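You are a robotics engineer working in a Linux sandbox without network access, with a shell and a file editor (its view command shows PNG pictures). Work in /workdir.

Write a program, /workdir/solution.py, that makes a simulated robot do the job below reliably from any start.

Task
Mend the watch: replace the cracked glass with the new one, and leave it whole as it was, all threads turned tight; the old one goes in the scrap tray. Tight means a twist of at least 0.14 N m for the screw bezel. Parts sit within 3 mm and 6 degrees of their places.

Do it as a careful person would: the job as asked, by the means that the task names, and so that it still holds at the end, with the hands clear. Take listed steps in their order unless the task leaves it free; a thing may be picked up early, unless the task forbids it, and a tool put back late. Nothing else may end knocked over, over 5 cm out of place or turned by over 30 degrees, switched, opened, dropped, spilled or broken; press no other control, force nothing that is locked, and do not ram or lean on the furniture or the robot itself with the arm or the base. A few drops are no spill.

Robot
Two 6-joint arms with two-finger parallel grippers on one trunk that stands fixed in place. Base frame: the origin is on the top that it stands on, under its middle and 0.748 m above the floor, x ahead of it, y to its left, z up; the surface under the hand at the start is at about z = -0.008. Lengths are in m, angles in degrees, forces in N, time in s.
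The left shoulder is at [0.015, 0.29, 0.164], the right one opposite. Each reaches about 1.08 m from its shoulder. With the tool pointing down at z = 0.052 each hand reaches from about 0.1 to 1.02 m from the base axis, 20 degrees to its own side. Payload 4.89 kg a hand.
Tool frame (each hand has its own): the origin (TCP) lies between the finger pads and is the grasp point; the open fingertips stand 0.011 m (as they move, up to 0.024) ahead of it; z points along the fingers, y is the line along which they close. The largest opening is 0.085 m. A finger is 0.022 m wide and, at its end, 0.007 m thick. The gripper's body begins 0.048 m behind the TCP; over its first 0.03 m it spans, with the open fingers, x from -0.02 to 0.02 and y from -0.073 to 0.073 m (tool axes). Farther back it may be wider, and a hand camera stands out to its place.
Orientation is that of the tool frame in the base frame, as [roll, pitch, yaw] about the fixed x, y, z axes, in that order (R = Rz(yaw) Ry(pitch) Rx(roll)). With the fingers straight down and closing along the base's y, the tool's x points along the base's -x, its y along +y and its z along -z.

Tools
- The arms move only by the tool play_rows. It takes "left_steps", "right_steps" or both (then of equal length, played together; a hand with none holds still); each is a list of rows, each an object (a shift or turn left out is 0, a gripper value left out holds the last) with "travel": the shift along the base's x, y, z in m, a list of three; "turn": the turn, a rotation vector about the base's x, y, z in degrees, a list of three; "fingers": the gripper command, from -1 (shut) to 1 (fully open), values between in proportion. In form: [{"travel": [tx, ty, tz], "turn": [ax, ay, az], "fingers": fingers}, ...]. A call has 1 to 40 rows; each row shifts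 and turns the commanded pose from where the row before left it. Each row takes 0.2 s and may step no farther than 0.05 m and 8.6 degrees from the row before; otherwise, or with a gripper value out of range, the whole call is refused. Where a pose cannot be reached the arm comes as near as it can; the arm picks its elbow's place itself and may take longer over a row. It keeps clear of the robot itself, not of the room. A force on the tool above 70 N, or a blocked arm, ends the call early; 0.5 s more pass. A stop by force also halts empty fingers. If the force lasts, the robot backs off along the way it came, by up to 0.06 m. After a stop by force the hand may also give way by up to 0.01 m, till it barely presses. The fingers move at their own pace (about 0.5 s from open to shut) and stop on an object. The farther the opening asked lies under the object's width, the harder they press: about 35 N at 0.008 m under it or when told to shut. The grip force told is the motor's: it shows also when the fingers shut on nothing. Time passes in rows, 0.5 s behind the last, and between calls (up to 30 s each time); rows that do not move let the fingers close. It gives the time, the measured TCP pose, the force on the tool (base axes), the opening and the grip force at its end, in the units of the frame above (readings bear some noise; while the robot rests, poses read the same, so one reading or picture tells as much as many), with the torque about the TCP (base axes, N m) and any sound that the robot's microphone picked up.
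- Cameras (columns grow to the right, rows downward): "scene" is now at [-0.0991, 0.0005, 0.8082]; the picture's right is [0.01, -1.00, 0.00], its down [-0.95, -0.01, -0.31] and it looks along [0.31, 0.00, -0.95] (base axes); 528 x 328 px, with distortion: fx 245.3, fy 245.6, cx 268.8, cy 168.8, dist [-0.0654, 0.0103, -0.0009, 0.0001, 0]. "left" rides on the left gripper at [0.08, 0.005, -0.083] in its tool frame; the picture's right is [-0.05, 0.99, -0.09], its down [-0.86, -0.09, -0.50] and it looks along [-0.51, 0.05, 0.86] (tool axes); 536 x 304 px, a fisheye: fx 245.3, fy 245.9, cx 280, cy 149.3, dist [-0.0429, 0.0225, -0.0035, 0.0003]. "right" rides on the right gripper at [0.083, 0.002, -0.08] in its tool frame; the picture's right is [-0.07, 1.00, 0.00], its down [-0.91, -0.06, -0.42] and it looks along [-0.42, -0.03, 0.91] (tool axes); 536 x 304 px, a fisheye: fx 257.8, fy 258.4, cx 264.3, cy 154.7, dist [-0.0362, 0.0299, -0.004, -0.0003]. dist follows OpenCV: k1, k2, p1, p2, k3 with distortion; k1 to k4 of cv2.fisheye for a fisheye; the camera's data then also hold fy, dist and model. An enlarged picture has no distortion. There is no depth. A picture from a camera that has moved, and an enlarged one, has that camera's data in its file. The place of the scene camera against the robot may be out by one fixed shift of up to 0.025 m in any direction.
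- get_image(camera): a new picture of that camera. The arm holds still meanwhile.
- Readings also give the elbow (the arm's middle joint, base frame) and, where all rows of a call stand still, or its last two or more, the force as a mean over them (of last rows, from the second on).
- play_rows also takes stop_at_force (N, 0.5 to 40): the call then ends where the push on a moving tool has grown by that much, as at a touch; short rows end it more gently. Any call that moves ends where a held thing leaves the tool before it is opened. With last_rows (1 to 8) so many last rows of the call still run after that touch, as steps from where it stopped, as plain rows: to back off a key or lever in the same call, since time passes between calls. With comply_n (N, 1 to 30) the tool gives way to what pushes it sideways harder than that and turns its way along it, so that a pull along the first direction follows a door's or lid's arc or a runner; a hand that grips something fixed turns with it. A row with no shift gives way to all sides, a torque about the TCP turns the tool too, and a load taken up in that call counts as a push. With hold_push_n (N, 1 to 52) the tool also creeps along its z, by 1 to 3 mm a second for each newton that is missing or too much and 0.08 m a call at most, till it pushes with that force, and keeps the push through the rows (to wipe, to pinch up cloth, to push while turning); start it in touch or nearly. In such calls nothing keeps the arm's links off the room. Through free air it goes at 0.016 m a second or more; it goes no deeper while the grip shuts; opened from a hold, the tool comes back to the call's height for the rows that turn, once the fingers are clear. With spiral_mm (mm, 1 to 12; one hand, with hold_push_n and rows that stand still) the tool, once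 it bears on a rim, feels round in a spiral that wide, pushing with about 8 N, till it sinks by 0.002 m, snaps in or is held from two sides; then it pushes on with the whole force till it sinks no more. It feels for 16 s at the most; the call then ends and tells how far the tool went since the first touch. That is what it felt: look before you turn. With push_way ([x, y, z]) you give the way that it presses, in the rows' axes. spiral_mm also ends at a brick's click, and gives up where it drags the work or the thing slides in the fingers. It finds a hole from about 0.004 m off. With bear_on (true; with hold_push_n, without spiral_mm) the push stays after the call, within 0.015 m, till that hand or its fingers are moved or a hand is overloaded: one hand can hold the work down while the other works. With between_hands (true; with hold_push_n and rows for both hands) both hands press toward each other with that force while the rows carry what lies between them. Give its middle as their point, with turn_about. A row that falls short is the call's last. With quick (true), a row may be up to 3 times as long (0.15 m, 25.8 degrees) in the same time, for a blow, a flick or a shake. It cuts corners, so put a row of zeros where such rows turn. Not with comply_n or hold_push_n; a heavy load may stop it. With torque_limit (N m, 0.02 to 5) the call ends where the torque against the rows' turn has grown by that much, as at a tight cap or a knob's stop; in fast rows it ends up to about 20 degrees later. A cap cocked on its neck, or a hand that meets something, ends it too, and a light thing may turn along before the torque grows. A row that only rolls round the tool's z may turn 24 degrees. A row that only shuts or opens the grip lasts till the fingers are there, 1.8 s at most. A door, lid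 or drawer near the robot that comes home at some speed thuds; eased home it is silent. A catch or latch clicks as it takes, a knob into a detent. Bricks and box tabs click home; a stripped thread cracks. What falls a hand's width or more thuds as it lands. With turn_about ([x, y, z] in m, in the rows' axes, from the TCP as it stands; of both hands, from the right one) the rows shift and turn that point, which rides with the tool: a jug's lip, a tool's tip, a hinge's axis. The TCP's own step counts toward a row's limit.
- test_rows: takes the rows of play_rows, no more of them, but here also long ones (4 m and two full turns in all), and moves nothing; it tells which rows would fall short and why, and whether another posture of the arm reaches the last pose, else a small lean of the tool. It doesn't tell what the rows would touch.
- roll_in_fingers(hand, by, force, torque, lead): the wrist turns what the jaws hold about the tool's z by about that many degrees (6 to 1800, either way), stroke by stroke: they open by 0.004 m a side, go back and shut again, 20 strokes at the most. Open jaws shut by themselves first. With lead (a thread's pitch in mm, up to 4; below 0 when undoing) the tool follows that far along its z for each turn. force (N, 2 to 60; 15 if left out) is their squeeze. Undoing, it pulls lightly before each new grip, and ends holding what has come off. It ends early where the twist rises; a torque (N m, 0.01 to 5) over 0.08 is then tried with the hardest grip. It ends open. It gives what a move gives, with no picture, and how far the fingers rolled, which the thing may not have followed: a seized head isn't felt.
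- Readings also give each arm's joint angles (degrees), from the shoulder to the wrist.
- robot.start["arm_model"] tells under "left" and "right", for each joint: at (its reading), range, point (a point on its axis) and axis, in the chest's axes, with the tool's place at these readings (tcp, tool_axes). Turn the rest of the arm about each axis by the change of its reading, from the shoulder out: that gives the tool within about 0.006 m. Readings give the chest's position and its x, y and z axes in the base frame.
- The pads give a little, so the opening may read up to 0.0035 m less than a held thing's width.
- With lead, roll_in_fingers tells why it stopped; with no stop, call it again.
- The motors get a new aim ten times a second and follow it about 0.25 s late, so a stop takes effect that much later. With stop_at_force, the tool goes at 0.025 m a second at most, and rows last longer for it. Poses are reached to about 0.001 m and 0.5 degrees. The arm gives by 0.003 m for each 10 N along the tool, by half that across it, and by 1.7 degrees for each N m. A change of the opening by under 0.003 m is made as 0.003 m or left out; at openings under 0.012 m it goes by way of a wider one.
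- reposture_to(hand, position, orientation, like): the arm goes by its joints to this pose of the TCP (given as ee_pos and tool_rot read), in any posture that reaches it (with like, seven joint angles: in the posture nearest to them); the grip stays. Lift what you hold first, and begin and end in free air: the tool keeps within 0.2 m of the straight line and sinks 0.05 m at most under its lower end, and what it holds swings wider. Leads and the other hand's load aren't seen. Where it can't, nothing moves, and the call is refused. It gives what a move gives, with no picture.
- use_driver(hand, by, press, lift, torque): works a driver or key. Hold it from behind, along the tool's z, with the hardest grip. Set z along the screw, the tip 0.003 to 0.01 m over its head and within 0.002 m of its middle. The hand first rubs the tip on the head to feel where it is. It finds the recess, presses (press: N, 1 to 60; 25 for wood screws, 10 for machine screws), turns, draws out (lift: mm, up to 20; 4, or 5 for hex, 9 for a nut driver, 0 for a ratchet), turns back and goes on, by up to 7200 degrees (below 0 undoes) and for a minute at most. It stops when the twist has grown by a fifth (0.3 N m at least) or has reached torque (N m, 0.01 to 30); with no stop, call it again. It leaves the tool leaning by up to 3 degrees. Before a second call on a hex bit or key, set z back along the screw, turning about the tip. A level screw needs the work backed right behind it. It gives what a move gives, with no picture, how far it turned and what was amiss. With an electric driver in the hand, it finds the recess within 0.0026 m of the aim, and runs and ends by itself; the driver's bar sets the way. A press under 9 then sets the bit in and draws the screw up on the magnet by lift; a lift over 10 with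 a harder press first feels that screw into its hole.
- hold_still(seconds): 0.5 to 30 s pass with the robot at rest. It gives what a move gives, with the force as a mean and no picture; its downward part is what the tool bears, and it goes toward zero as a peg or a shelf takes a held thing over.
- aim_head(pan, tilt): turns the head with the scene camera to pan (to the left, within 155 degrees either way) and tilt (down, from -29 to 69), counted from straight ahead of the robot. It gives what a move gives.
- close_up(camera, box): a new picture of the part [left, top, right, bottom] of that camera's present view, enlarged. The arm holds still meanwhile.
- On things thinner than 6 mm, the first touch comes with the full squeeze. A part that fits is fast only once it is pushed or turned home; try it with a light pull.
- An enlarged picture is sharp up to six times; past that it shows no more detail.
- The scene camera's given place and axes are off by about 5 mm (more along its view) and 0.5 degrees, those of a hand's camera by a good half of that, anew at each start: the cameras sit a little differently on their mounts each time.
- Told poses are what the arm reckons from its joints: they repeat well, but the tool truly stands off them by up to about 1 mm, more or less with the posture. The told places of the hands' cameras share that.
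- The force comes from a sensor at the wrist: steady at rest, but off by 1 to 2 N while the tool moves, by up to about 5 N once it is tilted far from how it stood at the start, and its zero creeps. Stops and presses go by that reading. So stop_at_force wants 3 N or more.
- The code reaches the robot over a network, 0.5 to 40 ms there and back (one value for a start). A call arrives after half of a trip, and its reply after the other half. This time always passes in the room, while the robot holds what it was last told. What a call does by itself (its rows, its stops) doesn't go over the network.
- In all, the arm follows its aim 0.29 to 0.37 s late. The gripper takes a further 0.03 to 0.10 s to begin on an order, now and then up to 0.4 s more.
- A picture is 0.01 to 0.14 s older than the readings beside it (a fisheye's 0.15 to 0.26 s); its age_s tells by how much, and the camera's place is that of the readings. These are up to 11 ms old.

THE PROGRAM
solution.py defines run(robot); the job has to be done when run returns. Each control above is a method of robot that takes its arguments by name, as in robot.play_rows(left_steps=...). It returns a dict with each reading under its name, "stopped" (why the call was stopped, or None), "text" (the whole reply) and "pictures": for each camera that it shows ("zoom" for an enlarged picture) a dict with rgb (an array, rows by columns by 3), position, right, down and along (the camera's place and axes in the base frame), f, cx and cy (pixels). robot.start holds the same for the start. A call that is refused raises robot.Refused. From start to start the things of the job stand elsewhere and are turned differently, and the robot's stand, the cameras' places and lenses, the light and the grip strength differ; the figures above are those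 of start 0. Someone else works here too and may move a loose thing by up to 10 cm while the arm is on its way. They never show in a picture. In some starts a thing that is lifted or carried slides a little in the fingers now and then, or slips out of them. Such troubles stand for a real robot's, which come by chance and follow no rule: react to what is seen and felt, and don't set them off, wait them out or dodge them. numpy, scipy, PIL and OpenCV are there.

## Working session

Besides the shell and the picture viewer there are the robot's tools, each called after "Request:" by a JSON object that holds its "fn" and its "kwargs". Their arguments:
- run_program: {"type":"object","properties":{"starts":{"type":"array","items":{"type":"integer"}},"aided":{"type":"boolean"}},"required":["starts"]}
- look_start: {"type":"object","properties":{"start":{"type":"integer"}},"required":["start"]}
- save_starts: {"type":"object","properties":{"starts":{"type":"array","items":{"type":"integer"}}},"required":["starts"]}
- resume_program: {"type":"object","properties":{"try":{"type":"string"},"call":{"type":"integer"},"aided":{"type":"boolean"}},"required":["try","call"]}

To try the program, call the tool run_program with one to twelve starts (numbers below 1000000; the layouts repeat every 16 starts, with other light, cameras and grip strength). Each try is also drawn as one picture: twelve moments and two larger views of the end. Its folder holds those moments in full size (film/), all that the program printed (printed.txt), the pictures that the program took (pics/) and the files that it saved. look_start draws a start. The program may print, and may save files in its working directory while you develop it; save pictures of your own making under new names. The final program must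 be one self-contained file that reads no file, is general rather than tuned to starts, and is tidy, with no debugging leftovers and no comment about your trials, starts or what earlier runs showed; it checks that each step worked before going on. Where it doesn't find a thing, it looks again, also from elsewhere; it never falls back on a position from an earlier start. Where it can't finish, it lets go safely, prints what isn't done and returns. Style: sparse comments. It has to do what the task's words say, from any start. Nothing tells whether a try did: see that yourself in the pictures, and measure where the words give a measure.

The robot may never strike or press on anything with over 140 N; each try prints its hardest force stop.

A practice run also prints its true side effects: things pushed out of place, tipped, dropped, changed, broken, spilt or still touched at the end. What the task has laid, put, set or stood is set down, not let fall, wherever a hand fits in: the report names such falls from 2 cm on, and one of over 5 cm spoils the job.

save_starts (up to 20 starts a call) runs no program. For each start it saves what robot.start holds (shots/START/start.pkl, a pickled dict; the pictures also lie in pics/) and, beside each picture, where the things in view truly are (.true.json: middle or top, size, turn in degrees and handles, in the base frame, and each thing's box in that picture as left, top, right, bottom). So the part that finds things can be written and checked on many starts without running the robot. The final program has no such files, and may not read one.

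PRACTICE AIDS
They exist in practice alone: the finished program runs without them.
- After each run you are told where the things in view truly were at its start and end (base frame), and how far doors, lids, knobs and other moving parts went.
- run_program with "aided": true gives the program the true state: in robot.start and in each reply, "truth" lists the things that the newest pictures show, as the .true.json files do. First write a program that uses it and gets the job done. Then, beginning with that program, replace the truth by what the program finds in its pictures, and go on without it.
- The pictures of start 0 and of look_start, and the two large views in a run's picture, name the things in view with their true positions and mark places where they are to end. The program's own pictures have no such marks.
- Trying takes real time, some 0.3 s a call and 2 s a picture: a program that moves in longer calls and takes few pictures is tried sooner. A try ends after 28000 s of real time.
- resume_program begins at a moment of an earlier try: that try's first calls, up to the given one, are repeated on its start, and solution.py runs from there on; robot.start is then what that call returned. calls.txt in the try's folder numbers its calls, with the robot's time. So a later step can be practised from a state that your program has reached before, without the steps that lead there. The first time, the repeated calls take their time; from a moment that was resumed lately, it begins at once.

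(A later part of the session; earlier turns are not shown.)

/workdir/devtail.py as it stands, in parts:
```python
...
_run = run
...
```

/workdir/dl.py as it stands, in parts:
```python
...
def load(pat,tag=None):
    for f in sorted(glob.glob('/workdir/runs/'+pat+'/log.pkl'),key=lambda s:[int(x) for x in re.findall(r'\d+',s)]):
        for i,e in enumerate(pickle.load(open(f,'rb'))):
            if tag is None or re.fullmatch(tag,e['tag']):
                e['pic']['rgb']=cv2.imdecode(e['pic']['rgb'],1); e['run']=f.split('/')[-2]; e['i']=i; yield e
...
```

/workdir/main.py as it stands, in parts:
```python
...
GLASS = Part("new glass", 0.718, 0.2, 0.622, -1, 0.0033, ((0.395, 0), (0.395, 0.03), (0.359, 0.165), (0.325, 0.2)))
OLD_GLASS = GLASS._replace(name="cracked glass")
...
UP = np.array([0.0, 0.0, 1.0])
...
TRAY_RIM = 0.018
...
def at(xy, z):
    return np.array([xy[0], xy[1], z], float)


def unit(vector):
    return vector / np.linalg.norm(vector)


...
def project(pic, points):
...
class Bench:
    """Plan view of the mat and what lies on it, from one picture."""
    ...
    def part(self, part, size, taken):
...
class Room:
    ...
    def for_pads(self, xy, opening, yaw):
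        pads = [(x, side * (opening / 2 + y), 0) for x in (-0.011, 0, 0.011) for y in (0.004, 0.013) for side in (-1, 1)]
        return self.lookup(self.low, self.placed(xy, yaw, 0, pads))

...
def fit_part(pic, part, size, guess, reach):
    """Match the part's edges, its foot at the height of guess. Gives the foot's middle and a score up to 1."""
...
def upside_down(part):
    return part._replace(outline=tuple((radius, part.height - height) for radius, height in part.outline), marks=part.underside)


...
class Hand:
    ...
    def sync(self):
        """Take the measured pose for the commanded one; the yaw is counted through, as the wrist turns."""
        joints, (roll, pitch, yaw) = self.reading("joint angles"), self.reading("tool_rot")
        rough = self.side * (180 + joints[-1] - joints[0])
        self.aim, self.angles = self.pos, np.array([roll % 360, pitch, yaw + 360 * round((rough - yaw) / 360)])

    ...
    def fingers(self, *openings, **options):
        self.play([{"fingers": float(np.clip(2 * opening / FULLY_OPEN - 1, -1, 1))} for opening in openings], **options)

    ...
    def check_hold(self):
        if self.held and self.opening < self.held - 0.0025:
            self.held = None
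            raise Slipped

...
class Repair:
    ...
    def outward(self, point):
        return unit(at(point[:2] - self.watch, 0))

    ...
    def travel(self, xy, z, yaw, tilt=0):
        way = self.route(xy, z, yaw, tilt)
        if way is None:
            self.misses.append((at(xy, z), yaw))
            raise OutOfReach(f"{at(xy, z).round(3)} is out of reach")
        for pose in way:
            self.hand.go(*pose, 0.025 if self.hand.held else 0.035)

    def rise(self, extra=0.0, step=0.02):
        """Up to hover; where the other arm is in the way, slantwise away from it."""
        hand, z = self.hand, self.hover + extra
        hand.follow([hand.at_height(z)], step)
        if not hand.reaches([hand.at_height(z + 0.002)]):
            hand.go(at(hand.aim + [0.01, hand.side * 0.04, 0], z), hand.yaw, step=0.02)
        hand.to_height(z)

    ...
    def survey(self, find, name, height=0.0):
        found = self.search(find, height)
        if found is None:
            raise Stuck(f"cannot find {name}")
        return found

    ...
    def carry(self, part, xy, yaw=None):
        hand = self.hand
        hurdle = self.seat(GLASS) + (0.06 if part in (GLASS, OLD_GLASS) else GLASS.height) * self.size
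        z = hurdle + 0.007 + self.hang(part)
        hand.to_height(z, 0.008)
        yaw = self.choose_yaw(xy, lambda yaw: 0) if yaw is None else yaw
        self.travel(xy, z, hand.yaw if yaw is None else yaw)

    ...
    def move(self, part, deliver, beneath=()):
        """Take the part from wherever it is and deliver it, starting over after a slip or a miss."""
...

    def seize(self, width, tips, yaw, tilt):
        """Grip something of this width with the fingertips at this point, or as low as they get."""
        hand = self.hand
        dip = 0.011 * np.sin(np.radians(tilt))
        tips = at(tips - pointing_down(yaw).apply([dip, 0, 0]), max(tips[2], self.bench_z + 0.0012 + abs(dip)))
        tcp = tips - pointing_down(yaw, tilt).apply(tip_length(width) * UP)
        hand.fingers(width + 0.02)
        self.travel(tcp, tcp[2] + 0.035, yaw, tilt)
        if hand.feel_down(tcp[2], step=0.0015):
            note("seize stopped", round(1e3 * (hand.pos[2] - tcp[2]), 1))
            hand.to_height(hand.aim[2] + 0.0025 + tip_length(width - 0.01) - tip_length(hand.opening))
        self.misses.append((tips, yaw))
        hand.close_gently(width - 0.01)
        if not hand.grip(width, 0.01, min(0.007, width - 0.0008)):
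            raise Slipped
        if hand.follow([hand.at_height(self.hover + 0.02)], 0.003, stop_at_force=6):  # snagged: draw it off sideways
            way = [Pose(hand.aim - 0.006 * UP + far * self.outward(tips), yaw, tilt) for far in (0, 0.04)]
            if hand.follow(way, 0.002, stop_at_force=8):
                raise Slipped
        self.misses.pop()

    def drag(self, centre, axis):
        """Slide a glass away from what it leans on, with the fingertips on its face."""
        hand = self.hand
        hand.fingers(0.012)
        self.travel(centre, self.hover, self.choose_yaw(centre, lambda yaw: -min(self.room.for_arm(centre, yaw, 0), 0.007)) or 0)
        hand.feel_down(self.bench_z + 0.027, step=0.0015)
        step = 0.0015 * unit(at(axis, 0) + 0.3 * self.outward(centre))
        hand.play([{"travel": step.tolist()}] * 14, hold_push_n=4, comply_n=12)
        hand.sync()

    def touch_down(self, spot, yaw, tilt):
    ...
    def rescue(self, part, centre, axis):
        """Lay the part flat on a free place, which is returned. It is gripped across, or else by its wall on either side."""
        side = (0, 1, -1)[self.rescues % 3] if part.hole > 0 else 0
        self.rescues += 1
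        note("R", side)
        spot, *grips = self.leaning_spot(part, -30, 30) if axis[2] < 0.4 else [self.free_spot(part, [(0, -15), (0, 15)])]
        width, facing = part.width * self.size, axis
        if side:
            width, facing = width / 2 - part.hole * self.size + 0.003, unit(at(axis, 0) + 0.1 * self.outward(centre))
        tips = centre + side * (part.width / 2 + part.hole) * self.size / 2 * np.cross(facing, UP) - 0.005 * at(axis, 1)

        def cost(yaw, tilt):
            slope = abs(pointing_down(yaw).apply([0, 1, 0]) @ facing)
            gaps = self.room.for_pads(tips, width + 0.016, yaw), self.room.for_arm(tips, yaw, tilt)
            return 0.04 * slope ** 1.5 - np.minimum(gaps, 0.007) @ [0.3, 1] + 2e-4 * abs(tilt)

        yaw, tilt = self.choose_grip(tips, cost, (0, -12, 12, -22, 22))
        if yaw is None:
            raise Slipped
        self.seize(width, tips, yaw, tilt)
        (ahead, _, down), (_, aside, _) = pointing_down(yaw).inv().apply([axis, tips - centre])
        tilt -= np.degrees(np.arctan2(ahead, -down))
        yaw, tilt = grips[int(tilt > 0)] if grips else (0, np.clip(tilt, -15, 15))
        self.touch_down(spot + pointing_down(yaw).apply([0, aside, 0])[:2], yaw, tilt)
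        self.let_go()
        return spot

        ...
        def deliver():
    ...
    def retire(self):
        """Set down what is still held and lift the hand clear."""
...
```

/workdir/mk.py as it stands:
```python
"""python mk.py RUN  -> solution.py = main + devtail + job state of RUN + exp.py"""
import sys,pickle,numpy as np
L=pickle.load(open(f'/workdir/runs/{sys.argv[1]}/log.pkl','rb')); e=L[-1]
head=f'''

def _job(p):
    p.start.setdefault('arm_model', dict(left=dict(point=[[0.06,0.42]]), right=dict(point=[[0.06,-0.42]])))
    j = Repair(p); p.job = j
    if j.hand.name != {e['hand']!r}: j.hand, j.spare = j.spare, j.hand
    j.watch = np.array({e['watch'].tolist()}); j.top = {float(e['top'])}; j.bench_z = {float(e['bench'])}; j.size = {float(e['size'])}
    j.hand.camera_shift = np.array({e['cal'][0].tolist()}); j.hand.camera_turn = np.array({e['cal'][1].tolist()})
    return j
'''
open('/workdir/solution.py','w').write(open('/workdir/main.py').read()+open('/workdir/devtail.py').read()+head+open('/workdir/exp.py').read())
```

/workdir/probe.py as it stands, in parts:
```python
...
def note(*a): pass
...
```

View /workdir/pics/drag_after.png

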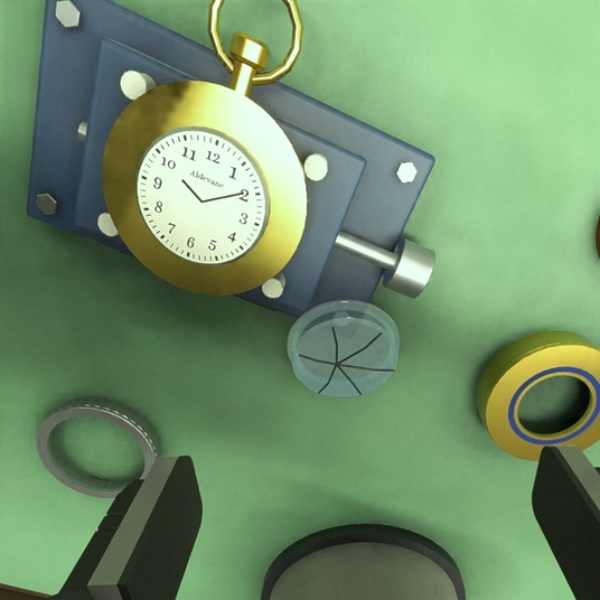

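```bash
cd /workdir && python - <<'E'
import pickle,numpy as np,cv2,builtins
builtins.note=lambda *a:None
import main as M
e=pickle.load(open('runs/080_start6005/log.pkl','rb'))[-1]
p=dict(e['pic']); p['rgb']=cv2.imdecode(p['rgb'],1)
print(M.project(p,[.138,.096,.009])*600/536)
print(M.fit_part(p,M.GLASS,e['size'],np.array([.13,.08,e['bench']]),0.02))
print(M.fit_part(p,M.upside_down(M.GLASS),e['size'],np.array([.13,.08,e['bench']]),0.02))
L=pickle.load(open('runs/078_start6005/log.pkl','rb'))
print([(x['n'],x['tag']) for x in L if 'scrap_glass/move/snapshots' in x['tag'] or x['tag'].startswith('scrap_glass/survey')])
E
python - <<'E'
s=open('/workdir/main.py').read()
old='''        side = (0, 1, -1)[self.rescues % 3] if part.hole > 0 else 0
        self.rescues += 1
        note("R", side)
'''
new='''        side = (0, 1, -1)[self.rescues % 3] if part.hole > 0 else 0
        self.rescues += 1
        note("R", side)
        if part.hole < 0 and self.rescues % 3 == 0:
            self.drag(centre, axis)
            raise Slipped
'''
assert old in s
open('/workdir/main.py','w').write(s.replace(old,new))
E
grep -n "scrap_glass" runs/078_start6005/trace.txt | head -3 | cut -c1-150
```

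```text
[315.08142919 326.39132785]
(array([ 0.12879028,  0.07927417, -0.0067146 ]), np.float32(0.49486786))
(array([ 0.1321775 ,  0.08120972, -0.0067146 ]), np.float32(0.4945033))
[(793, 'scrap_glass/survey/search:left'), (798, 'scrap_glass/move/snapshots:zoom'), (803, 'scrap_glass/move/snapshots:zoom'), (808, 'scrap_glass/move/snapshots:zoom')]
641:790 scrap_glass/survey/search/travel play  t1042 l [219.7, 0.6, 280.1] [-179.9, 0.2, 0.2] F [0.2, -0.1, -0.6] Tz -0.01 op 55.1 0.1  
642:791 scrap_glass/survey/search play  t1043 l [219.6, 0.7, 280.1] [-179.9, 0.3, 0.2] F [0.3, 0.0, -0.2] Tz -0.01 op 20.5 0.0  
643:793 scrap_glass/survey/search get_image
```

```bash
cd /workdir && cat > exp.py <<'E'
def _experiment(p):
    j=_job(p); h=j.hand
    L=pickle.load(open('/workdir/runs/078_start6005/log.pkl','rb'))
    old=[dict(e['pic'],rgb=cv2.imdecode(e['pic']['rgb'],1)) for e in L if e['n'] in (798,803,808)]
    j.tray=j.survey(Bench.tray,'tray',TRAY_RIM)
    j.places={OLD_GLASS:j.watch}
    def first():
        del j.snapshots; del j.places[OLD_GLASS]
        return old
    j.snapshots=first
    j.move(OLD_GLASS,j.put_in_tray)
    print('in tray'); j.retire()
E
python mk.py 078_start6005
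```

```text
(no output)
```

Request:
{"fn": "resume_program", "kwargs": {"try": "078_start6005", "call": 852}}

```text
start 6005: the program ran to its end; ended at 1726 s after 660 calls; force stops 0; side effects: none; picture: runs/081_start6005/film.png
truly, at the start (base frame, m): new glass middle [0.267, 0.049, -0.001], turned 111.0 degrees; watch lid middle [0.163, 0.142, 0.034], turned -84.0 degrees; cracked glass middle [0.163, 0.142, 0.033], turned -84.0 degrees; scrap tray top [0.216, -0.125, -0.002], turned -84.0 degrees; leaflet middle [0.437, 0.209, 0.135], turned -80.0 degrees; scrap tray middle [0.216, -0.125, 0.002], turned -84.0 degrees
truly, at the end (base frame, m): 
R 0 S cra R 0 S cra R 0 S cra R 0 S cra R 0 S cra R 0 S cra R 0 S cra R 0 S cra R 0 S cra R 0 S cra R 0 in tray
```

```bash
cd /workdir && grep -E "##|drag play \{|seize play \{" runs/081_start6005/trace.txt | grep -v "SLIPPED\|## R" | sed 's/move\/locate\/rescue\///' | cut -c1-170
```

```text
    ## on bench cracked glass [ 0.2823  0.0328 -0.0067] 0.66 0.46
    ## lines 0.01
    ## fallen cracked glass 0.85 [138.  97.   6.] [ 0.11 -0.38  0.92]
57 seize play {'stop_at_force': 4.0} t1148 l [137.6, 98.8, 33.8] [179.9, 0.3, 30.0] F [-0.7, 0.6, 1.4] Tz -0.02 op 58.7 0.0 STOP 
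    ## seize stopped 9.9
59 seize play {'comply_n': 5} t1151 l [137.5, 99.0, 41.3] [-180.0, -0.1, 30.0] F [1.3, -1.8, 1.8] Tz -0.04 op 29.5 1.4  
    ## fallen cracked glass 0.85 [138.  97.   6.] [ 0.09 -0.38  0.92]
133 seize play {'stop_at_force': 4.0} t1205 l [137.6, 99.5, 35.9] [-179.7, 0.1, 59.8] F [0.3, -0.1, 1.0] Tz -0.01 op 59.0 0.1 STOP 
    ## seize stopped 12.1
135 seize play {'comply_n': 5} t1208 l [137.9, 99.5, 43.3] [179.9, -0.3, 60.3] F [1.3, 0.2, -0.2] Tz -0.01 op 29.5 0.0  
    ## fallen cracked glass 0.85 [137.  98.   6.] [ 0.09 -0.38  0.92]
160 drag play {'stop_at_force': 4.0} t1240 l [136.8, 97.8, 48.6] [-179.9, 0.1, 90.0] F [0.8, -0.5, 0.8] Tz -0.02 op 12.2 0.3 STOP 
161 drag play {'hold_push_n': 4, 'comply_n': 12} t1243 l [135.7, 76.9, 38.3] [-179.9, 0.1, 90.0] F [0.7, 0.1, -0.3] Tz -0.01 op 12.2 0.1  
    ## on bench cracked glass [ 0.1273  0.0833 -0.0067] 0.43 0.4
    ## lines 0.374
    ## fallen cracked glass 0.85 [130.  83.   5.] [-0.04 -0.31  0.95]
226 seize play {'stop_at_force': 4.0} t1299 l [131.0, 84.9, 34.8] [179.7, 0.0, 60.0] F [0.3, 0.4, 1.5] Tz 0.0 op 59.0 0.1 STOP 
    ## seize stopped 12.3
228 seize play {'comply_n': 5} t1302 l [130.9, 85.0, 42.0] [-179.8, 0.3, 60.0] F [0.9, -0.3, -0.2] Tz 0.0 op 29.2 0.0  
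    ## on bench cracked glass [ 0.1271  0.0841 -0.0067] 0.5 0.46
    ## lines 0.356
    ## fallen cracked glass 0.86 [130.  83.   4.] [ 0.02 -0.3   0.95]
293 seize play {'stop_at_force': 4.0} t1358 l [130.1, 84.7, 35.0] [-179.7, -0.2, 89.7] F [1.1, 0.6, 0.4] Tz 0.0 op 59.0 0.1 STOP 
    ## seize stopped 12.7
295 seize play {'comply_n': 5} t1361 l [130.2, 84.6, 42.3] [179.7, 0.2, 89.7] F [1.1, -0.5, -0.9] Tz 0.0 op 29.2 0.0  
    ## on bench cracked glass [ 0.1276  0.0831 -0.0067] 0.43 0.39
    ## lines 0.376
    ## fallen cracked glass 0.86 [131.  83.   4.] [ 0.03 -0.3   0.95]
342 drag play {'stop_at_force': 4.0} t1417 l [130.2, 83.5, 37.0] [-179.9, -0.1, -29.8] F [1.6, -0.2, 1.2] Tz 0.02 op 11.9 0.0 STOP 
343 drag play {'hold_push_n': 4, 'comply_n': 12} t1421 l [126.2, 62.7, 32.7] [-179.9, 0.0, -29.8] F [0.7, 0.4, 1.9] Tz 0.0 op 11.9 0.1  
    ## on bench cracked glass [ 0.1345  0.0811 -0.0067] 0.36 0.37
    ## fallen cracked glass 0.86 [137.  83.   5.] [ 0.07 -0.33  0.94]
399 seize play {'stop_at_force': 4.0} t1467 l [138.5, 80.0, 33.2] [180.0, -21.8, 120.1] F [1.8, -0.8, 0.2] Tz 0.09 op 58.7 0.6 STOP 
    ## seize stopped 12.0
401 seize play {'comply_n': 5} t1470 l [138.4, 80.1, 40.1] [179.9, -22.3, 120.1] F [2.0, -0.6, -0.8] Tz 0.09 op 29.2 0.1  
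    ## on bench cracked glass [ 0.1349  0.0812 -0.0067] 0.37 0.38
    ## fallen cracked glass 0.86 [137.  82.   5.] [ 0.04 -0.34  0.94]
458 seize play {'stop_at_force': 4.0} t1517 l [136.7, 84.4, 35.7] [179.9, 0.1, 59.8] F [0.5, -0.1, 1.4] Tz 0.01 op 59.0 0.0 STOP 
    ## seize stopped 12.6
460 seize play {'comply_n': 5} t1520 l [136.8, 84.4, 42.8] [180.0, 0.1, 59.8] F [1.3, -0.4, -0.5] Tz -0.01 op 28.8 0.1  
    ## on bench cracked glass [ 0.1335  0.0823 -0.0067] 0.41 0.4
    ## lines 0.361
    ## fallen cracked glass 0.86 [137.  82.   5.] [ 0.03 -0.32  0.95]
507 drag play {'stop_at_force': 4.0} t1574 l [137.5, 82.2, 37.3] [-179.9, 0.0, -29.8] F [1.0, -1.2, -0.1] Tz 0.0 op 11.5 0.0 STOP 
508 drag play {'hold_push_n': 4, 'comply_n': 12} t1578 l [134.3, 61.6, 33.1] [-179.9, 0.0, -29.8] F [1.7, 0.4, 0.5] Tz 0.01 op 11.5 0.2  
    ## on bench cracked glass [ 0.1387  0.0804 -0.0067] 0.35 0.36
    ## fallen cracked glass 0.84 [141.  82.   5.] [ 0.01 -0.35  0.94]
563 seize play {'stop_at_force': 4.0} t1623 l [140.8, 82.9, 35.2] [180.0, -0.3, 90.1] F [1.1, -0.2, 0.9] Tz 0.0 op 59.0 0.0 STOP 
    ## seize stopped 12.0
565 seize play {'comply_n': 5} t1626 l [140.8, 82.8, 42.5] [179.9, 0.2, 90.1] F [1.4, -0.3, -0.9] Tz -0.01 op 29.5 0.0  
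    ## on bench cracked glass [ 0.1387  0.0804 -0.0067] 0.35 0.34
    ## fallen cracked glass 0.85 [141.  82.   5.] [ 0.07 -0.34  0.94]
621 seize play {'stop_at_force': 4.0} t1672 l [140.8, 83.6, 23.4] [-179.8, -0.3, 30.4] F [1.6, -0.4, -0.7] Tz 0.01 op 59.0 0.0  
622 seize play {'comply_n': 5} t1674 l [140.8, 84.1, 25.7] [-180.0, -0.1, 30.3] F [1.0, 0.9, 5.0] Tz -0.03 op 40.7 39.4  
624 seize play {'stop_at_force': 6} t1681 l [140.2, 84.4, 99.1] [-179.9, -0.2, 30.3] F [1.5, 0.0, -1.3] Tz -0.02 op 40.3 37.3  
    ## on bench cracked glass [ 0.2375  0.0788 -0.0067] 0.7 0.46
    ## lines 0.316
    ## tray [ 0.2218 -0.1247] 0.2 0.202
    ## in tray 0.86
```

```bash
cd /workdir && python - <<'E'
s=open('main.py').read()
def rep(a,b):
    global s
    assert s.count(a)==1,a
    s=s.replace(a,b)
rep('''    def seize(self, width, tips, yaw, tilt):''','''    def seize(self, width, tips, yaw, tilt, gap=0.02):''')
rep('''        hand.fingers(width + 0.02)
        self.travel(tcp''','''        hand.fingers(width + gap)
        self.travel(tcp''')
rep('''hold_push_n=4, comply_n=12)
        hand.sync()
''','''hold_push_n=7, comply_n=12)
        hand.sync()
        self.rise()
''')
rep('''        """Lay the part flat on a free place, which is returned. It is gripped across, or else by its wall on either side."""
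        side = (0, 1, -1)[self.rescues % 3] if part.hole > 0 else 0
        self.rescues += 1
        note("R", side)
        if part.hole < 0 and self.rescues % 3 == 0:
''','''        """Lay the part flat on a free place, which is returned. If a grip across it fails, a hollow part is taken by its wall
        on either side; a glass is taken farther out, or dragged clear first."""
        side = (0, 1, -1)[self.rescues % 3]
        self.rescues += 1
        note("R", side)
        if part.hole < 0 and side < 0:
''')
rep('''        width, facing = part.width * self.size, axis
        if side:
            width, facing = width / 2 - part.hole * self.size + 0.003, unit(at(axis, 0) + 0.1 * self.outward(centre))
        tips = centre + side * (part.width / 2 + part.hole) * self.size / 2 * np.cross(facing, UP) - 0.005 * at(axis, 1)
''','''        width, facing, gap, tips = part.width * self.size, axis, 0.02, centre - 0.005 * at(axis, 1)
        if side and part.hole > 0:
            width, facing = width / 2 - part.hole * self.size + 0.003, unit(at(axis, 0) + 0.1 * self.outward(centre))
            tips += side * (part.width / 2 + part.hole) * self.size / 2 * np.cross(facing, UP)
        elif side:
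            gap, tips = 0.01, tips + 0.008 * self.outward(centre)
''')
rep('''self.room.for_pads(tips, width + 0.016, yaw)''','''self.room.for_pads(tips, width + gap - 0.004, yaw)''')
rep('''        self.seize(width, tips, yaw, tilt)
''','''        self.seize(width, tips, yaw, tilt, gap)
''')
open('main.py','w').write(s)
E
python mk.py 078_start6005
```

```text
(no output)
```

Request:
{"fn": "resume_program", "kwargs": {"try": "078_start6005", "call": 852}}

```text
start 6005: the program ran to its end; ended at 1420 s after 337 calls; force stops 0; side effects: none; picture: runs/082_start6005/film.png
truly, at the start (base frame, m): new glass middle [0.267, 0.049, -0.001], turned 111.0 degrees; watch lid middle [0.163, 0.142, 0.034], turned -84.0 degrees; cracked glass middle [0.163, 0.142, 0.033], turned -84.0 degrees; scrap tray top [0.216, -0.125, -0.002], turned -84.0 degrees; leaflet middle [0.437, 0.209, 0.135], turned -80.0 degrees; scrap tray middle [0.216, -0.125, 0.002], turned -84.0 degrees
truly, at the end (base frame, m): 
R 0 S cra R 1 S cra R -1 S cra R 0 S cra R 1 in tray
```

```bash
cd /workdir && grep -E "##|drag play \{|seize play \{" runs/082_start6005/trace.txt | grep -v "SLIPPED\|## R" | sed 's/move\/locate\/rescue\///' | cut -c1-170
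cat > exp_dropg.py <<'E'
def _experiment(p):
    rng = np.random.default_rng(int(abs(p.start['left_ee_pos'][0])*1e4) + int(p.start['pictures']['left']['rgb'].sum()) % 1000)
    turn = Repair.turn_over
    def t_turn(*a):
        print('flip', end=' '); turn(*a)
    move = Repair.move
    seen = set()
    def t_move(j, part, deliver, *b):
        left = [0 if part in seen else {OLD_GLASS: 4, GLASS: 2}.get(part, 0)]; seen.add(part)
        def d():
            if not left[0]: return deliver()
            left[0] -= 1; h = j.hand
            a, r = rng.uniform(-2.2, 0.7) * h.side, rng.uniform(0.028, 0.055)
            j.carry(part, j.watch + r*np.array([np.cos(a), np.sin(a)]))
            w = h.opening; h.fingers(w+0.008); h.fingers(w-0.006)
            print('|', part.name[:3], round(r*1e3), end=' '); note('injected', part.name)
            j.rescues = 0
            h.check_hold()
        move(j, part, d, *b)
    Repair.move, Repair.turn_over = t_move, t_turn
    _run(p)
E
cat main.py devtail.py exp_dropg.py > solution.py
```

```text
    ## on bench cracked glass [ 0.2823  0.0328 -0.0067] 0.66 0.47
    ## lines 0.01
    ## fallen cracked glass 0.85 [138.  97.   6.] [ 0.1  -0.37  0.92]
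57 seize play {'stop_at_force': 4.0} t1147 l [137.9, 99.3, 34.0] [-180.0, 0.1, 30.3] F [-0.7, 0.7, 1.5] Tz 0.01 op 58.7 0.0 STOP 
    ## seize stopped 10.2
59 seize play {'comply_n': 5} t1150 l [137.9, 98.9, 41.6] [179.9, 0.2, 30.3] F [0.5, -1.4, 1.3] Tz -0.01 op 29.2 1.3  
    ## fallen cracked glass 0.86 [138.  97.   7.] [ 0.09 -0.39  0.92]
133 seize play {'stop_at_force': 4.0} t1205 l [132.9, 92.6, 35.5] [179.9, -0.2, 59.8] F [0.3, -0.2, 0.6] Tz 0.0 op 49.3 0.1 STOP 
    ## seize stopped 11.0
135 seize play {'comply_n': 5} t1208 l [133.5, 92.5, 42.1] [-179.8, 0.2, 59.8] F [1.6, -0.1, 3.4] Tz -0.01 op 29.2 1.1  
    ## fallen cracked glass 0.85 [136.  98.   5.] [ 0.11 -0.32  0.94]
160 drag play {'stop_at_force': 4.0} t1240 l [134.9, 97.5, 48.5] [-179.9, 0.0, 90.0] F [0.7, -0.6, 1.2] Tz -0.01 op 11.9 0.6 STOP 
161 drag play {'hold_push_n': 7, 'comply_n': 12} t1244 l [135.0, 77.5, 36.6] [179.9, -0.3, 90.0] F [1.6, 2.8, 8.1] Tz 0.0 op 12.2 0.6  
    ## on bench cracked glass [ 0.1283  0.0819 -0.0067] 0.43 0.4
    ## lines 0.36
    ## fallen cracked glass 0.85 [132.  82.   4.] [-0.01 -0.29  0.96]
230 seize play {'stop_at_force': 4.0} t1303 l [131.2, 83.3, 35.1] [-180.0, -0.1, 90.1] F [0.6, -0.7, 0.7] Tz -0.02 op 59.0 0.0 STOP 
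    ## seize stopped 13.1
232 seize play {'comply_n': 5} t1306 l [131.5, 83.2, 42.5] [-179.9, -0.1, 90.1] F [0.6, -0.4, -0.9] Tz -0.01 op 29.2 0.0  
    ## on bench cracked glass [ 0.1286  0.0809 -0.0067] 0.43 0.39
    ## lines 0.361
    ## fallen cracked glass 0.86 [133.  80.   5.] [ 0.03 -0.32  0.95]
298 seize play {'stop_at_force': 4.0} t1364 l [129.3, 75.0, 22.7] [180.0, 0.1, 60.4] F [1.6, -0.3, 0.0] Tz -0.02 op 49.3 0.1  
299 seize play {'comply_n': 5} t1367 l [129.1, 74.7, 24.2] [179.8, 0.1, 60.3] F [1.0, 0.5, 4.1] Tz -0.01 op 39.2 41.6  
301 seize play {'stop_at_force': 6} t1373 l [129.4, 74.5, 99.7] [179.8, 0.1, 60.3] F [1.7, -0.2, -0.7] Tz 0.0 op 39.2 41.7  
    ## on bench cracked glass [ 0.1192 -0.1685 -0.0067] 0.7 0.42
    ## lines 0.373
    ## tray [ 0.2218 -0.125 ] 0.198 0.202
    ## in tray 0.85
```

Request:
{"fn": "run_program", "kwargs": {"starts": [6100,6102,6107,6110], "aided": true}}

```text
start 6100: the program ran to its end; ended at 1230 s after 1088 calls; force stops 0; side effects: none; picture: runs/083_start6100/film.png
truly, at the start (base frame, m): new glass middle [0.21, 0.168, -0.001], turned -158.0 degrees; watch lid middle [0.191, 0.055, 0.038], turned -95.0 degrees; cracked glass middle [0.191, 0.055, 0.037], turned -95.0 degrees; scrap tray top [0.167, -0.139, -0.003], turned 146.0 degrees; leaflet middle [0.452, -0.083, 0.136], turned -81.0 degrees
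truly, at the end (base frame, m): new glass middle [0.267, 0.16, -0.001], turned 148.0 degrees; sealing ring middle [0.098, -0.026, -0.004], turned -39.0 degrees; screw bezel middle [0.078, 0.12, -0.002], turned 4.0 degrees; watch lid middle [0.262, -0.064, 0.0], turned -96.0 degrees; cracked glass middle [0.185, -0.028, 0.011], turned 37.0 degrees; scrap tray top [0.167, -0.139, -0.003], turned 146.0 degrees; scrap tray middle [0.167, -0.139, 0.002], turned 146.0 degrees; leaflet middle [0.452, -0.083, 0.136], turned -81.0 degrees; lens rest middle [0.298, -1.005, 0.002], turned -95.0 degrees; white frame middle [0.19, -0.995, 0.013], turned -95.0 degrees
| cra 29 S cra | cra 55 S cra R 0 S cra R 1 S cra R -1 S cra R 0 | cra 38 S cra R 0 R 1 R -1 S cra R 0 R 1 R -1 S cra R 0 Stopped: cannot get the cracked glass to its place. Not done: scrap the cracked glass, fit the new glass, fit the ring, screw the bezel tight, click the lid on.
END [(130, -46), (123, -49), (130, -47), (138, -45)] 112

start 6102: the program ran to its end; ended at 1737 s after 1983 calls; force stops 0; side effects: none; picture: runs/083_start6102/film.png
truly, at the start (base frame, m): new glass middle [0.165, 0.071, 0.006], turned -9.0 degrees; watch lid middle [0.094, 0.115, 0.042], turned -97.0 degrees; cracked glass middle [0.094, 0.115, 0.041], turned -97.0 degrees; scrap tray top [0.115, -0.11, 0.004], turned 30.0 degrees; leaflet middle [0.38, 0.096, 0.136], turned -108.0 degrees
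truly, at the end (base frame, m): new glass middle [0.206, 0.095, 0.006], turned 93.0 degrees; sealing ring middle [0.006, -0.177, 0.003], turned -53.0 degrees; screw bezel middle [0.166, -0.008, 0.005], turned -11.0 degrees; watch lid middle [0.207, 0.176, 0.007], turned -97.0 degrees; cracked glass middle [0.118, -0.108, 0.01], turned -63.0 degrees; scrap tray top [0.115, -0.11, 0.004], turned 30.0 degrees; leaflet middle [0.38, 0.096, 0.136], turned -108.0 degrees; scrap tray middle [0.115, -0.11, 0.009], turned 30.0 degrees; lens rest middle [0.179, -0.946, 0.009], turned -97.0 degrees
| cra 28 S cra | cra 29 S cra R 0 | cra 50 S cra | cra 51 S cra R 0 S cra R 1 S cra | new 42 S new flip O flip O flip O flip O flip O flip O flip O flip O flip O flip O flip O flip O flip O flip O flip O flip O flip O flip O flip O Stopped: cannot get the new glass to its place. Not done: fit the new glass, fit the ring, screw the bezel tight, click the lid on.
END [(114, -43), (305, -46), (143, -44), (128, -42)] 4

start 6107: the program ran to its end; ended at 1549 s after 1097 calls; force stops 0; side effects: none; picture: runs/083_start6107/film.png
truly, at the start (base frame, m): new glass middle [0.257, 0.044, 0.004], turned 126.0 degrees; sealing ring middle [0.204, -0.07, 0.036], turned 97.0 degrees; watch lid middle [0.204, -0.07, 0.038], turned 97.0 degrees; cracked glass middle [0.204, -0.07, 0.037], turned 97.0 degrees; scrap tray top [0.163, 0.232, 0.002], turned 91.0 degrees
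truly, at the end (base frame, m): new glass middle [0.204, -0.071, 0.037], turned 142.0 degrees; sealing ring middle [0.204, -0.07, 0.036], turned -179.0 degrees; screw bezel middle [0.204, -0.07, 0.036], turned -144.0 degrees; watch lid middle [0.204, -0.07, 0.038], turned 97.0 degrees; cracked glass middle [0.163, 0.228, 0.008], turned -18.0 degrees; scrap tray top [0.163, 0.232, 0.002], turned 91.0 degrees; scrap tray middle [0.163, 0.232, 0.008], turned 91.0 degrees; leaflet middle [-0.171, -0.037, 0.129], turned 95.0 degrees
| cra 45 S cra R 0 | cra 37 S cra R 0 S cra | cra 52 S cra R 0 | cra 39 S cra R 0 | new 30 S new | new 32 S new R 0 flip The watch is mended.
END [(0, -7), (1, -8), (1, -8), (1, -6)] 4

start 6110: the program ran to its end; ended at 1525 s after 1031 calls; force stops 0; side effects: none; picture: runs/083_start6110/film.png
truly, at the start (base frame, m): new glass middle [0.267, 0.08, -0.003], turned 27.0 degrees; watch lid middle [0.178, 0.11, 0.036], turned -83.0 degrees; scrap tray top [0.226, -0.166, -0.005], turned -95.0 degrees; leaflet middle [0.499, 0.137, 0.129], turned -64.0 degrees
truly, at the end (base frame, m): new glass middle [0.178, 0.11, 0.034], turned 0.0 degrees; sealing ring middle [0.177, 0.11, 0.033], turned -10.0 degrees; screw bezel middle [0.178, 0.11, 0.034], turned 76.0 degrees; watch lid middle [0.178, 0.11, 0.036], turned -82.0 degrees; cracked glass middle [0.226, -0.163, 0.001], turned 178.0 degrees; scrap tray top [0.226, -0.166, -0.005], turned -95.0 degrees; leaflet middle [0.499, 0.137, 0.129], turned -64.0 degrees; scrap tray middle [0.226, -0.166, 0.0], turned -95.0 degrees; white frame middle [0.394, -0.917, 0.011], turned -83.0 degrees; frame rest middle [0.392, -0.917, -0.002], turned -83.0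 degrees; lens rest middle [0.502, -0.905, 0.0], turned -83.0 degrees
| cra 43 S cra | cra 39 S cra R 0 | cra 51 S cra | cra 34 S cra R 0 | new 30 S new flip R 0 | new 36 S new flip R 0 The watch is mended.
END [(1, -9), (1, -10), (1, -9), (1, -7)] 3
```

```bash
cd /workdir && n=$(grep -n "## injected" runs/083_start6100/trace.txt | tail -1 | cut -d: -f1); awk -v n=$n 'NR>=n' runs/083_start6100/trace.txt | grep -E "##|drag play \{|seize play \{|touch_down play \{|> cracked" | grep -v "SLIPPED" | sed 's/scrap_glass\/move\/locate\/rescue\///' | cut -c1-160 | head -70; echo ======; n=$(grep -n "## injected" runs/083_start6102/trace.txt | tail -1 | cut -d: -f1); awk -v n=$n 'NR>=n' runs/083_start6102/trace.txt | grep -v "best_spot" | sed 's/fit_glass\/put_on\/move\///' | cut -c1-230 | head -60
```

```text
    ## injected cracked glass
    ## fallen cracked glass 0.93 [169. 195.  -1.] [-0.  0.  1.]
    ## R 0
685 seize play {'stop_at_force': 4.0} t808 l [170.8, 194.4, 17.7] [-179.8, 11.8, 0.1] F [1.4, 0.3, 0.2] Tz 0.03 op 64.0 0.0  
686 seize play {'comply_n': 5} t810 l [170.8, 194.4, 17.8] [-179.9, 11.8, 0.1] F [1.3, 0.3, 0.6] Tz 0.03 op 43.6 30.4  
688 seize play {'stop_at_force': 6} t817 l [170.6, 194.7, 105.3] [179.9, 12.3, 0.0] F [1.0, 0.9, -0.6] Tz 0.02 op 43.6 29.8  
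692 touch_down play {'stop_at_force': 3.5} t829 l [270.4, 160.1, 18.3] [179.9, 12.3, 0.0] F [0.7, 0.0, -0.1] Tz 0.02 op 43.6 30.2  
693 touch_down play {'stop_at_force': 3.5} t830 l [270.3, 160.2, 17.7] [179.9, 12.3, 0.0] F [1.4, 0.4, 0.4] Tz 0.03 op 43.6 30.6 STOP 
    ## on bench cracked glass [ 0.2666  0.1602 -0.0072] 0.63 0.35
    ## lines 0.011
    ## on bench cracked glass [ 0.1858 -0.039  -0.0072] 0.2 0.18
    ## fallen cracked glass 0.96 [268. 160.  -1.] [ 0. -0.  1.]
    ## R 1
756 seize play {'stop_at_force': 4.0} t878 l [273.4, 166.6, 15.9] [-179.8, 0.0, 30.1] F [1.0, 0.4, -0.1] Tz 0.03 op 54.4 0.1  
757 seize play {'comply_n': 5} t880 l [273.4, 166.7, 16.6] [-179.9, 0.0, 30.1] F [0.5, 0.5, 0.4] Tz 0.01 op 43.6 29.9  
759 seize play {'stop_at_force': 6} t887 l [272.5, 167.1, 105.1] [-179.9, 0.0, 30.1] F [0.3, 0.1, -0.7] Tz 0.01 op 43.6 29.3  
763 touch_down play {'stop_at_force': 3.5} t898 l [318.0, 211.0, 18.3] [-179.7, 0.1, 0.0] F [0.0, 0.6, 0.6] Tz 0.02 op 43.6 29.7  
764 touch_down play {'stop_at_force': 3.5} t900 l [318.0, 210.7, 16.7] [-179.7, 0.1, 0.0] F [0.5, 0.9, 0.0] Tz 0.04 op 43.6 29.7 STOP 
    ## on bench cracked glass [ 0.3093  0.2107 -0.0072] 0.62 0.37
    ## lines 0.011
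    ## on bench cracked glass [ 0.1858 -0.0383 -0.0072] 0.22 0.17
    ## fallen cracked glass 0.95 [311. 211.  -1.] [0. 0. 1.]
    ## R -1
806 drag play {'stop_at_force': 4.0} t945 l [311.0, 210.1, 29.4] [-180.0, -0.1, 0.1] F [-0.5, 0.2, 2.2] Tz 0.02 op 12.4 0.2 STOP 
807 drag play {'hold_push_n': 7, 'comply_n': 12} t948 l [324.3, 227.0, 29.1] [179.9, -0.1, 0.1] F [-0.5, -1.3, 6.4] Tz 0.01 op 12.4 0.5  
    ## on bench cracked glass [ 0.3214  0.2241 -0.0072] 0.62 0.36
    ## lines 0.011
    ## fallen cracked glass 0.94 [323. 224.  -1.] [-0.  0.  1.]
    ## R 0
870 seize play {'stop_at_force': 4.0} t998 l [323.3, 224.0, 16.1] [-179.9, -0.1, -0.3] F [0.5, -0.5, -0.2] Tz 0.04 op 64.0 0.0  
871 seize play {'comply_n': 5} t1000 l [323.4, 224.0, 16.4] [-179.9, -0.1, -0.3] F [0.9, 0.4, 3.5] Tz 0.03 op 43.6 30.2  
873 seize play {'stop_at_force': 6} t1008 l [323.1, 224.4, 105.3] [-179.9, -0.1, -0.3] F [0.5, -0.4, -0.8] Tz 0.02 op 43.6 29.8  
877 touch_down play {'stop_at_force': 3.5} t1019 l [270.1, 161.2, 17.9] [179.7, 0.0, 0.3] F [1.0, 0.1, -0.1] Tz 0.02 op 43.6 30.2  
878 touch_down play {'stop_at_force': 3.5} t1020 l [270.4, 160.3, 17.1] [179.7, 0.0, 0.3] F [1.3, 0.4, 0.3] Tz 0.03 op 43.6 30.2 STOP 
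    ## on bench cracked glass [ 0.2686  0.1605 -0.0072] 0.62 0.37
    ## lines 0.011
    ## on bench cracked glass [ 0.1853 -0.039  -0.0072] 0.2 0.19
    ## fallen cracked glass 0.96 [270. 160.  -1.] [0. 0. 1.]
    ## R 1
941 seize play {'stop_at_force': 4.0} t1068 l [275.3, 166.7, 16.4] [-179.8, 0.1, 15.0] F [0.6, 0.5, -0.1] Tz 0.02 op 54.0 0.1  
942 seize play {'comply_n': 5} t1071 l [275.3, 166.6, 16.7] [-179.9, 0.1, 15.0] F [1.2, 0.6, 0.5] Tz 0.02 op 43.6 29.4  
944 seize play {'stop_at_force': 6} t1078 l [274.8, 167.0, 105.3] [-179.9, 0.1, 15.0] F [0.1, 0.3, -0.5] Tz -0.01 op 43.6 30.0  
948 touch_down play {'stop_at_force': 3.5} t1089 l [317.9, 213.0, 17.8] [-179.7, -0.1, 0.3] F [1.0, 0.9, 0.3] Tz 0.0 op 43.6 29.5  
949 touch_down play {'stop_at_force': 3.5} t1090 l [318.0, 212.9, 16.8] [-179.7, -0.1, 0.3] F [0.4, 0.1, 1.8] Tz 0.02 op 43.6 30.0 STOP 
    ## on bench cracked glass [ 0.3098  0.2128 -0.0072] 0.62 0.37
    ## lines 0.012
    ## on bench cracked glass [ 0.1858 -0.038  -0.0072] 0.2 0.17
    ## fallen cracked glass 0.95 [312. 213.  -1.] [-0.  0.  1.]
    ## R -1
991 drag play {'stop_at_force': 4.0} t1136 l [312.2, 213.3, 29.5] [179.8, -0.1, -0.1] F [-0.2, 0.1, 0.3] Tz 0.01 op 12.4 0.1 STOP 
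992 drag play {'hold_push_n': 7, 'comply_n': 12} t1140 l [324.6, 229.5, 29.2] [179.8, -0.1, -0.1] F [-0.7, -0.5, 5.8] Tz -0.01 op 12.4 0.1  
    ## on bench cracked glass [ 0.3222  0.2268 -0.0072] 0.6 0.38
    ## lines 0.011
    ## fallen cracked glass 0.94 [324. 227.  -1.] [ 0. -0.  1.]
    ## R 0
1055 seize play {'stop_at_force': 4.0} t1189 l [324.3, 227.1, 16.0] [-179.8, -0.1, 14.9] F [0.5, 0.2, 0.1] Tz 0.01 op 64.4 0.0  
1056 seize play {'comply_n': 5} t1191 l [324.4, 227.3, 16.8] [-179.9, -0.1, 14.9] F [0.2, 1.1, 3.0] Tz 0.02 op 43.2 30.3  
1058 seize play {'stop_at_force': 6} t1198 l [323.9, 227.7, 104.2] [-179.9, -0.1, 14.9] F [1.2, 0.4, -0.6] Tz 0.01 op 43.2 30.0  
1062 touch_down play {'stop_at_force': 3.5} t1209 l [270.1, 159.7, 17.1] [-179.9, 0.1, 0.0] F [0.5, -0.4, 0.0] Tz 0.0 op 43.2 30.1  
1063 touch_down play {'stop_at_force': 3.5} t1210 l [270.1, 159.6, 16.8] [-179.9, 0.1, 0.0] F [-0.1, 0.5, -0.1] Tz 0.0 op 43.2 30.3 STOP 
    ## on bench cracked glass [ 0.2676  0.1593 -0.0072] 0.62 0.36
    ## lines 0.01
    ## on bench cracked glass [ 0.1858 -0.038  -0.0072] 0.2 0.17
======
    ## injected new glass
    ## SLIPPED new glass
596 let_go play  t798 l [107.0, 75.8, 71.1] [179.8, 0.1, -0.1] F [-0.9, 1.1, -0.8] Tz 0.0 op 54.7 0.0  
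597 let_go/rise play  t798 l [106.9, 75.3, 88.9] [179.8, 0.1, -0.1] F [-1.1, 1.5, -1.1] Tz 0.0 op 54.7 0.0  
599 let_go/rise play  t799 l [107.0, 75.3, 88.9] [179.8, 0.1, -0.1] F [-0.7, 1.2, -1.1] Tz 0.0 op 54.7 0.1  
602 locate/find_on_mat/search/travel play  t801 l [220.3, 0.6, 280.3] [179.9, 0.2, -0.1] F [-0.9, 1.1, -1.2] Tz 0.0 op 54.7 0.3  
603 locate/find_on_mat/search play  t802 l [220.3, 0.6, 280.2] [179.9, 0.2, -0.1] F [-0.8, 1.2, -1.2] Tz 0.01 op 20.1 0.1  
605 locate/find_on_mat/search get_image
607 pick play  t805 l [220.3, 0.6, 280.1] [179.9, 0.2, -0.1] F [-0.5, 1.4, -1.1] Tz 0.0 op 84.8 0.1  
609 pick/travel play  t808 l [168.2, 51.6, 88.9] [179.9, 0.1, 120.0] F [-0.2, 0.0, -0.4] Tz 0.02 op 84.8 0.0  
611 pick close_up
    ## on bench new glass [ 0.1702  0.0451 -0.0005] 0.53 0.59
614 pick/turn_over/leaning_spot/survey/search/travel play  t813 l [219.9, 0.7, 280.0] [179.7, 0.0, -0.1] F [-0.4, 1.1, -1.4] Tz -0.01 op 84.8 0.0  
615 pick/turn_over/leaning_spot/survey/search play  t815 l [220.2, -0.1, 280.1] [179.7, 0.0, -0.1] F [-0.5, 0.9, -0.6] Tz -0.02 op 20.1 0.1  
617 pick/turn_over/leaning_spot/survey/search get_image
632 pick/turn_over/leaning_spot/survey/search/travel play  t818 l [200.3, 99.9, 200.0] [179.6, 0.0, -0.1] F [-0.1, 0.6, -0.8] Tz 0.01 op 20.1 0.1  
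633 pick/turn_over/leaning_spot/survey/search play  t818 l [200.1, 99.8, 199.9] [179.7, 0.0, -0.1] F [-0.2, 0.3, -0.7] Tz 0.01 op 20.1 0.0  
635 pick/turn_over/leaning_spot/survey/search get_image
651 pick/turn_over/seize play  t821 l [200.1, 99.8, 199.9] [179.7, 0.0, -0.1] F [-0.3, 0.4, -0.3] Tz 0.01 op 61.2 0.1  
653 pick/turn_over/seize/travel play  t825 l [168.8, 47.9, 89.1] [179.6, 0.1, 119.8] F [-1.0, 0.2, -0.5] Tz 0.01 op 61.2 0.1  
654 pick/turn_over/seize/travel play  t825 l [168.3, 48.4, 58.3] [179.7, 0.0, 119.7] F [-0.8, 0.7, -0.2] Tz 0.01 op 61.2 0.0  
655 pick/turn_over/seize play {'stop_at_force': 4.0} t831 l [168.8, 47.9, 23.5] [179.7, 0.1, 119.7] F [-1.2, 0.4, -1.2] Tz 0.02 op 61.2 0.1  
656 pick/turn_over/seize play {'comply_n': 5} t833 l [168.9, 47.9, 23.5] [179.7, 0.1, 120.0] F [-1.2, 1.0, -0.8] Tz 0.01 op 44.4 27.9  
        > new glass [169, 48, 6] 180 -166.0
657 pick/turn_over/seize play  t834 l [168.9, 47.9, 23.5] [179.7, 0.1, 120.0] F [-1.3, 0.2, -1.0] Tz 0.0 op 44.4 27.5  
658 pick/turn_over/seize play {'stop_at_force': 6} t840 l [168.6, 48.2, 109.2] [-179.8, 0.1, 120.0] F [-0.6, 0.7, -0.4] Tz 0.0 op 44.4 27.4  
        > new glass [169, 48, 91] 179 -166.0
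659 pick/turn_over/touch_down/travel/route TEST left hand would fall short: row 2, 3 (row 2: the arm would meet the other arm; short by 0.008 m and 4.0 degrees; no clear posture reaches the last pose from her
660 pick/turn_over/touch_down/travel/route TEST left hand would fall short: row 3, 4 (row 3: the arm would meet the other arm; short by 0.009 m and 0.0 degrees; no clear posture reaches the last pose from her
    ## OUT
663 park/free_spot/survey/search/travel play  t844 l [219.8, 0.0, 108.7] [-179.9, 0.0, 0.2] F [-0.9, 0.9, -0.9] Tz 0.0 op 44.4 27.8  
        > new glass [220, 0, 91] 180 74.0
664 park/free_spot/survey/search/travel play  t845 l [219.8, -0.1, 89.1] [-179.9, 0.0, -0.2] F [-0.7, 0.9, -0.8] Tz 0.03 op 44.4 27.5  
        > new glass [220, 0, 71] 180 73.0
666 park/free_spot/survey/search get_image
669 park/carry play  t848 l [219.7, 0.2, 71.2] [-179.9, 0.0, -0.2] F [-0.7, 0.9, -1.0] Tz 0.03 op 44.4 27.9  
        > new glass [220, 0, 53] 180 73.0
671 park/carry/travel play  t851 l [205.6, 95.6, 70.9] [180.0, -0.1, 89.8] F [0.1, 0.3, -0.9] Tz 0.0 op 44.4 27.4  
        > new glass [206, 95, 53] 180 163.0
672 park/lower play {'stop_at_force': 4.0} t853 l [205.9, 95.7, 45.6] [-180.0, -0.1, 90.2] F [-0.4, 0.6, -1.2] Tz 0.0 op 44.4 27.3  
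        > new glass [206, 95, 28] 180 164.0
673 park/lower play {'stop_at_force': 3.5} t859 l [205.3, 95.5, 23.6] [-179.9, -0.1, 90.2] F [-0.7, 1.2, 0.2] Tz 0.02 op 44.4 27.6 STOP 
        > new glass [206, 95, 6] 180 164.0
674 park/let_go play  t860 l [205.3, 95.5, 23.5] [-179.9, -0.1, 90.2] F [-0.7, 1.2, 0.1] Tz 0.02 op 56.4 0.0  
675 park/let_go/rise play  t861 l [205.3, 96.0, 88.8] [-180.0, -0.1, 90.2] F [-1.0, 0.7, -1.3] Tz -0.01 op 56.4 0.0  
677 park/let_go/rise play  t862 l [205.3, 96.1, 88.9] [-179.9, -0.1, 90.2] F [-0.6, 0.4, -0.7] Tz -0.01 op 56.4 0.1  
679 pick play  t863 l [205.3, 96.1, 88.9] [-179.9, -0.1, 90.2] F [-0.8, 0.4, -1.3] Tz 0.0 op 85.2 0.0  
681 pick/travel play  t864 l [206.2, 96.6, 88.9] [-179.9, -0.1, 89.7] F [-0.8, 0.9, -0.3] Tz 0.02 op 85.2 0.0  
683 pick close_up
    ## on bench new glass [ 0.2045  0.0924 -0.0005] 0.54 0.6
686 pick/turn_over/leaning_spot/survey/search/travel play  t868 l [220.0, 0.3, 280.4] [180.0, 0.1, -0.1] F [-0.6, 1.3, -1.5] Tz -0.01 op 85.2 0.2  
687 pick/turn_over/leaning_spot/survey/search play  t869 l [219.9, 0.2, 280.3] [180.0, 0.2, -0.2] F [-0.5, 1.1, -1.1] Tz 0.0 op 20.4 0.2  
689 pick/turn_over/leaning_spot/survey/search get_image
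704 pick/turn_over/leaning_spot/survey/search/travel play  t872 l [199.9, 100.3, 199.9] [179.9, -0.1, -0.2] F [-0.3, -0.3, -0.6] Tz 0.01 op 20.4 0.1  
705 pick/turn_over/leaning_spot/survey/search play  t873 l [200.0, 100.1, 200.0] [-179.9, -0.1, -0.2] F [-0.2, -0.4, -0.9] Tz 0.01 op 20.4 0.0  
707 pick/turn_over/leaning_spot/survey/search get_image
723 pick/turn_over/seize play  t875 l [200.0, 100.1, 200.0] [-179.9, -0.1, -0.2] F [-0.4, -0.4, -0.6] Tz 0.01 op 60.4 0.1  
725 pick/turn_over/seize/travel play  t878 l [205.2, 96.2, 88.6] [179.9, -0.1, 89.7] F [-0.8, 0.7, 0.0] Tz 0.03 op 60.4 0.1  
726 pick/turn_over/seize/travel play  t879 l [205.2, 96.2, 58.3] [179.9, -0.2, 89.6] F [-1.1, 0.7, -0.7] Tz 0.0 op 60.4 0.1  
727 pick/turn_over/seize play {'stop_at_force': 4.0} t885 l [205.5, 95.6, 23.6] [179.9, -0.1, 89.6] F [-1.3, 0.3, -0.5] Tz 0.01 op 60.4 0.0  
```

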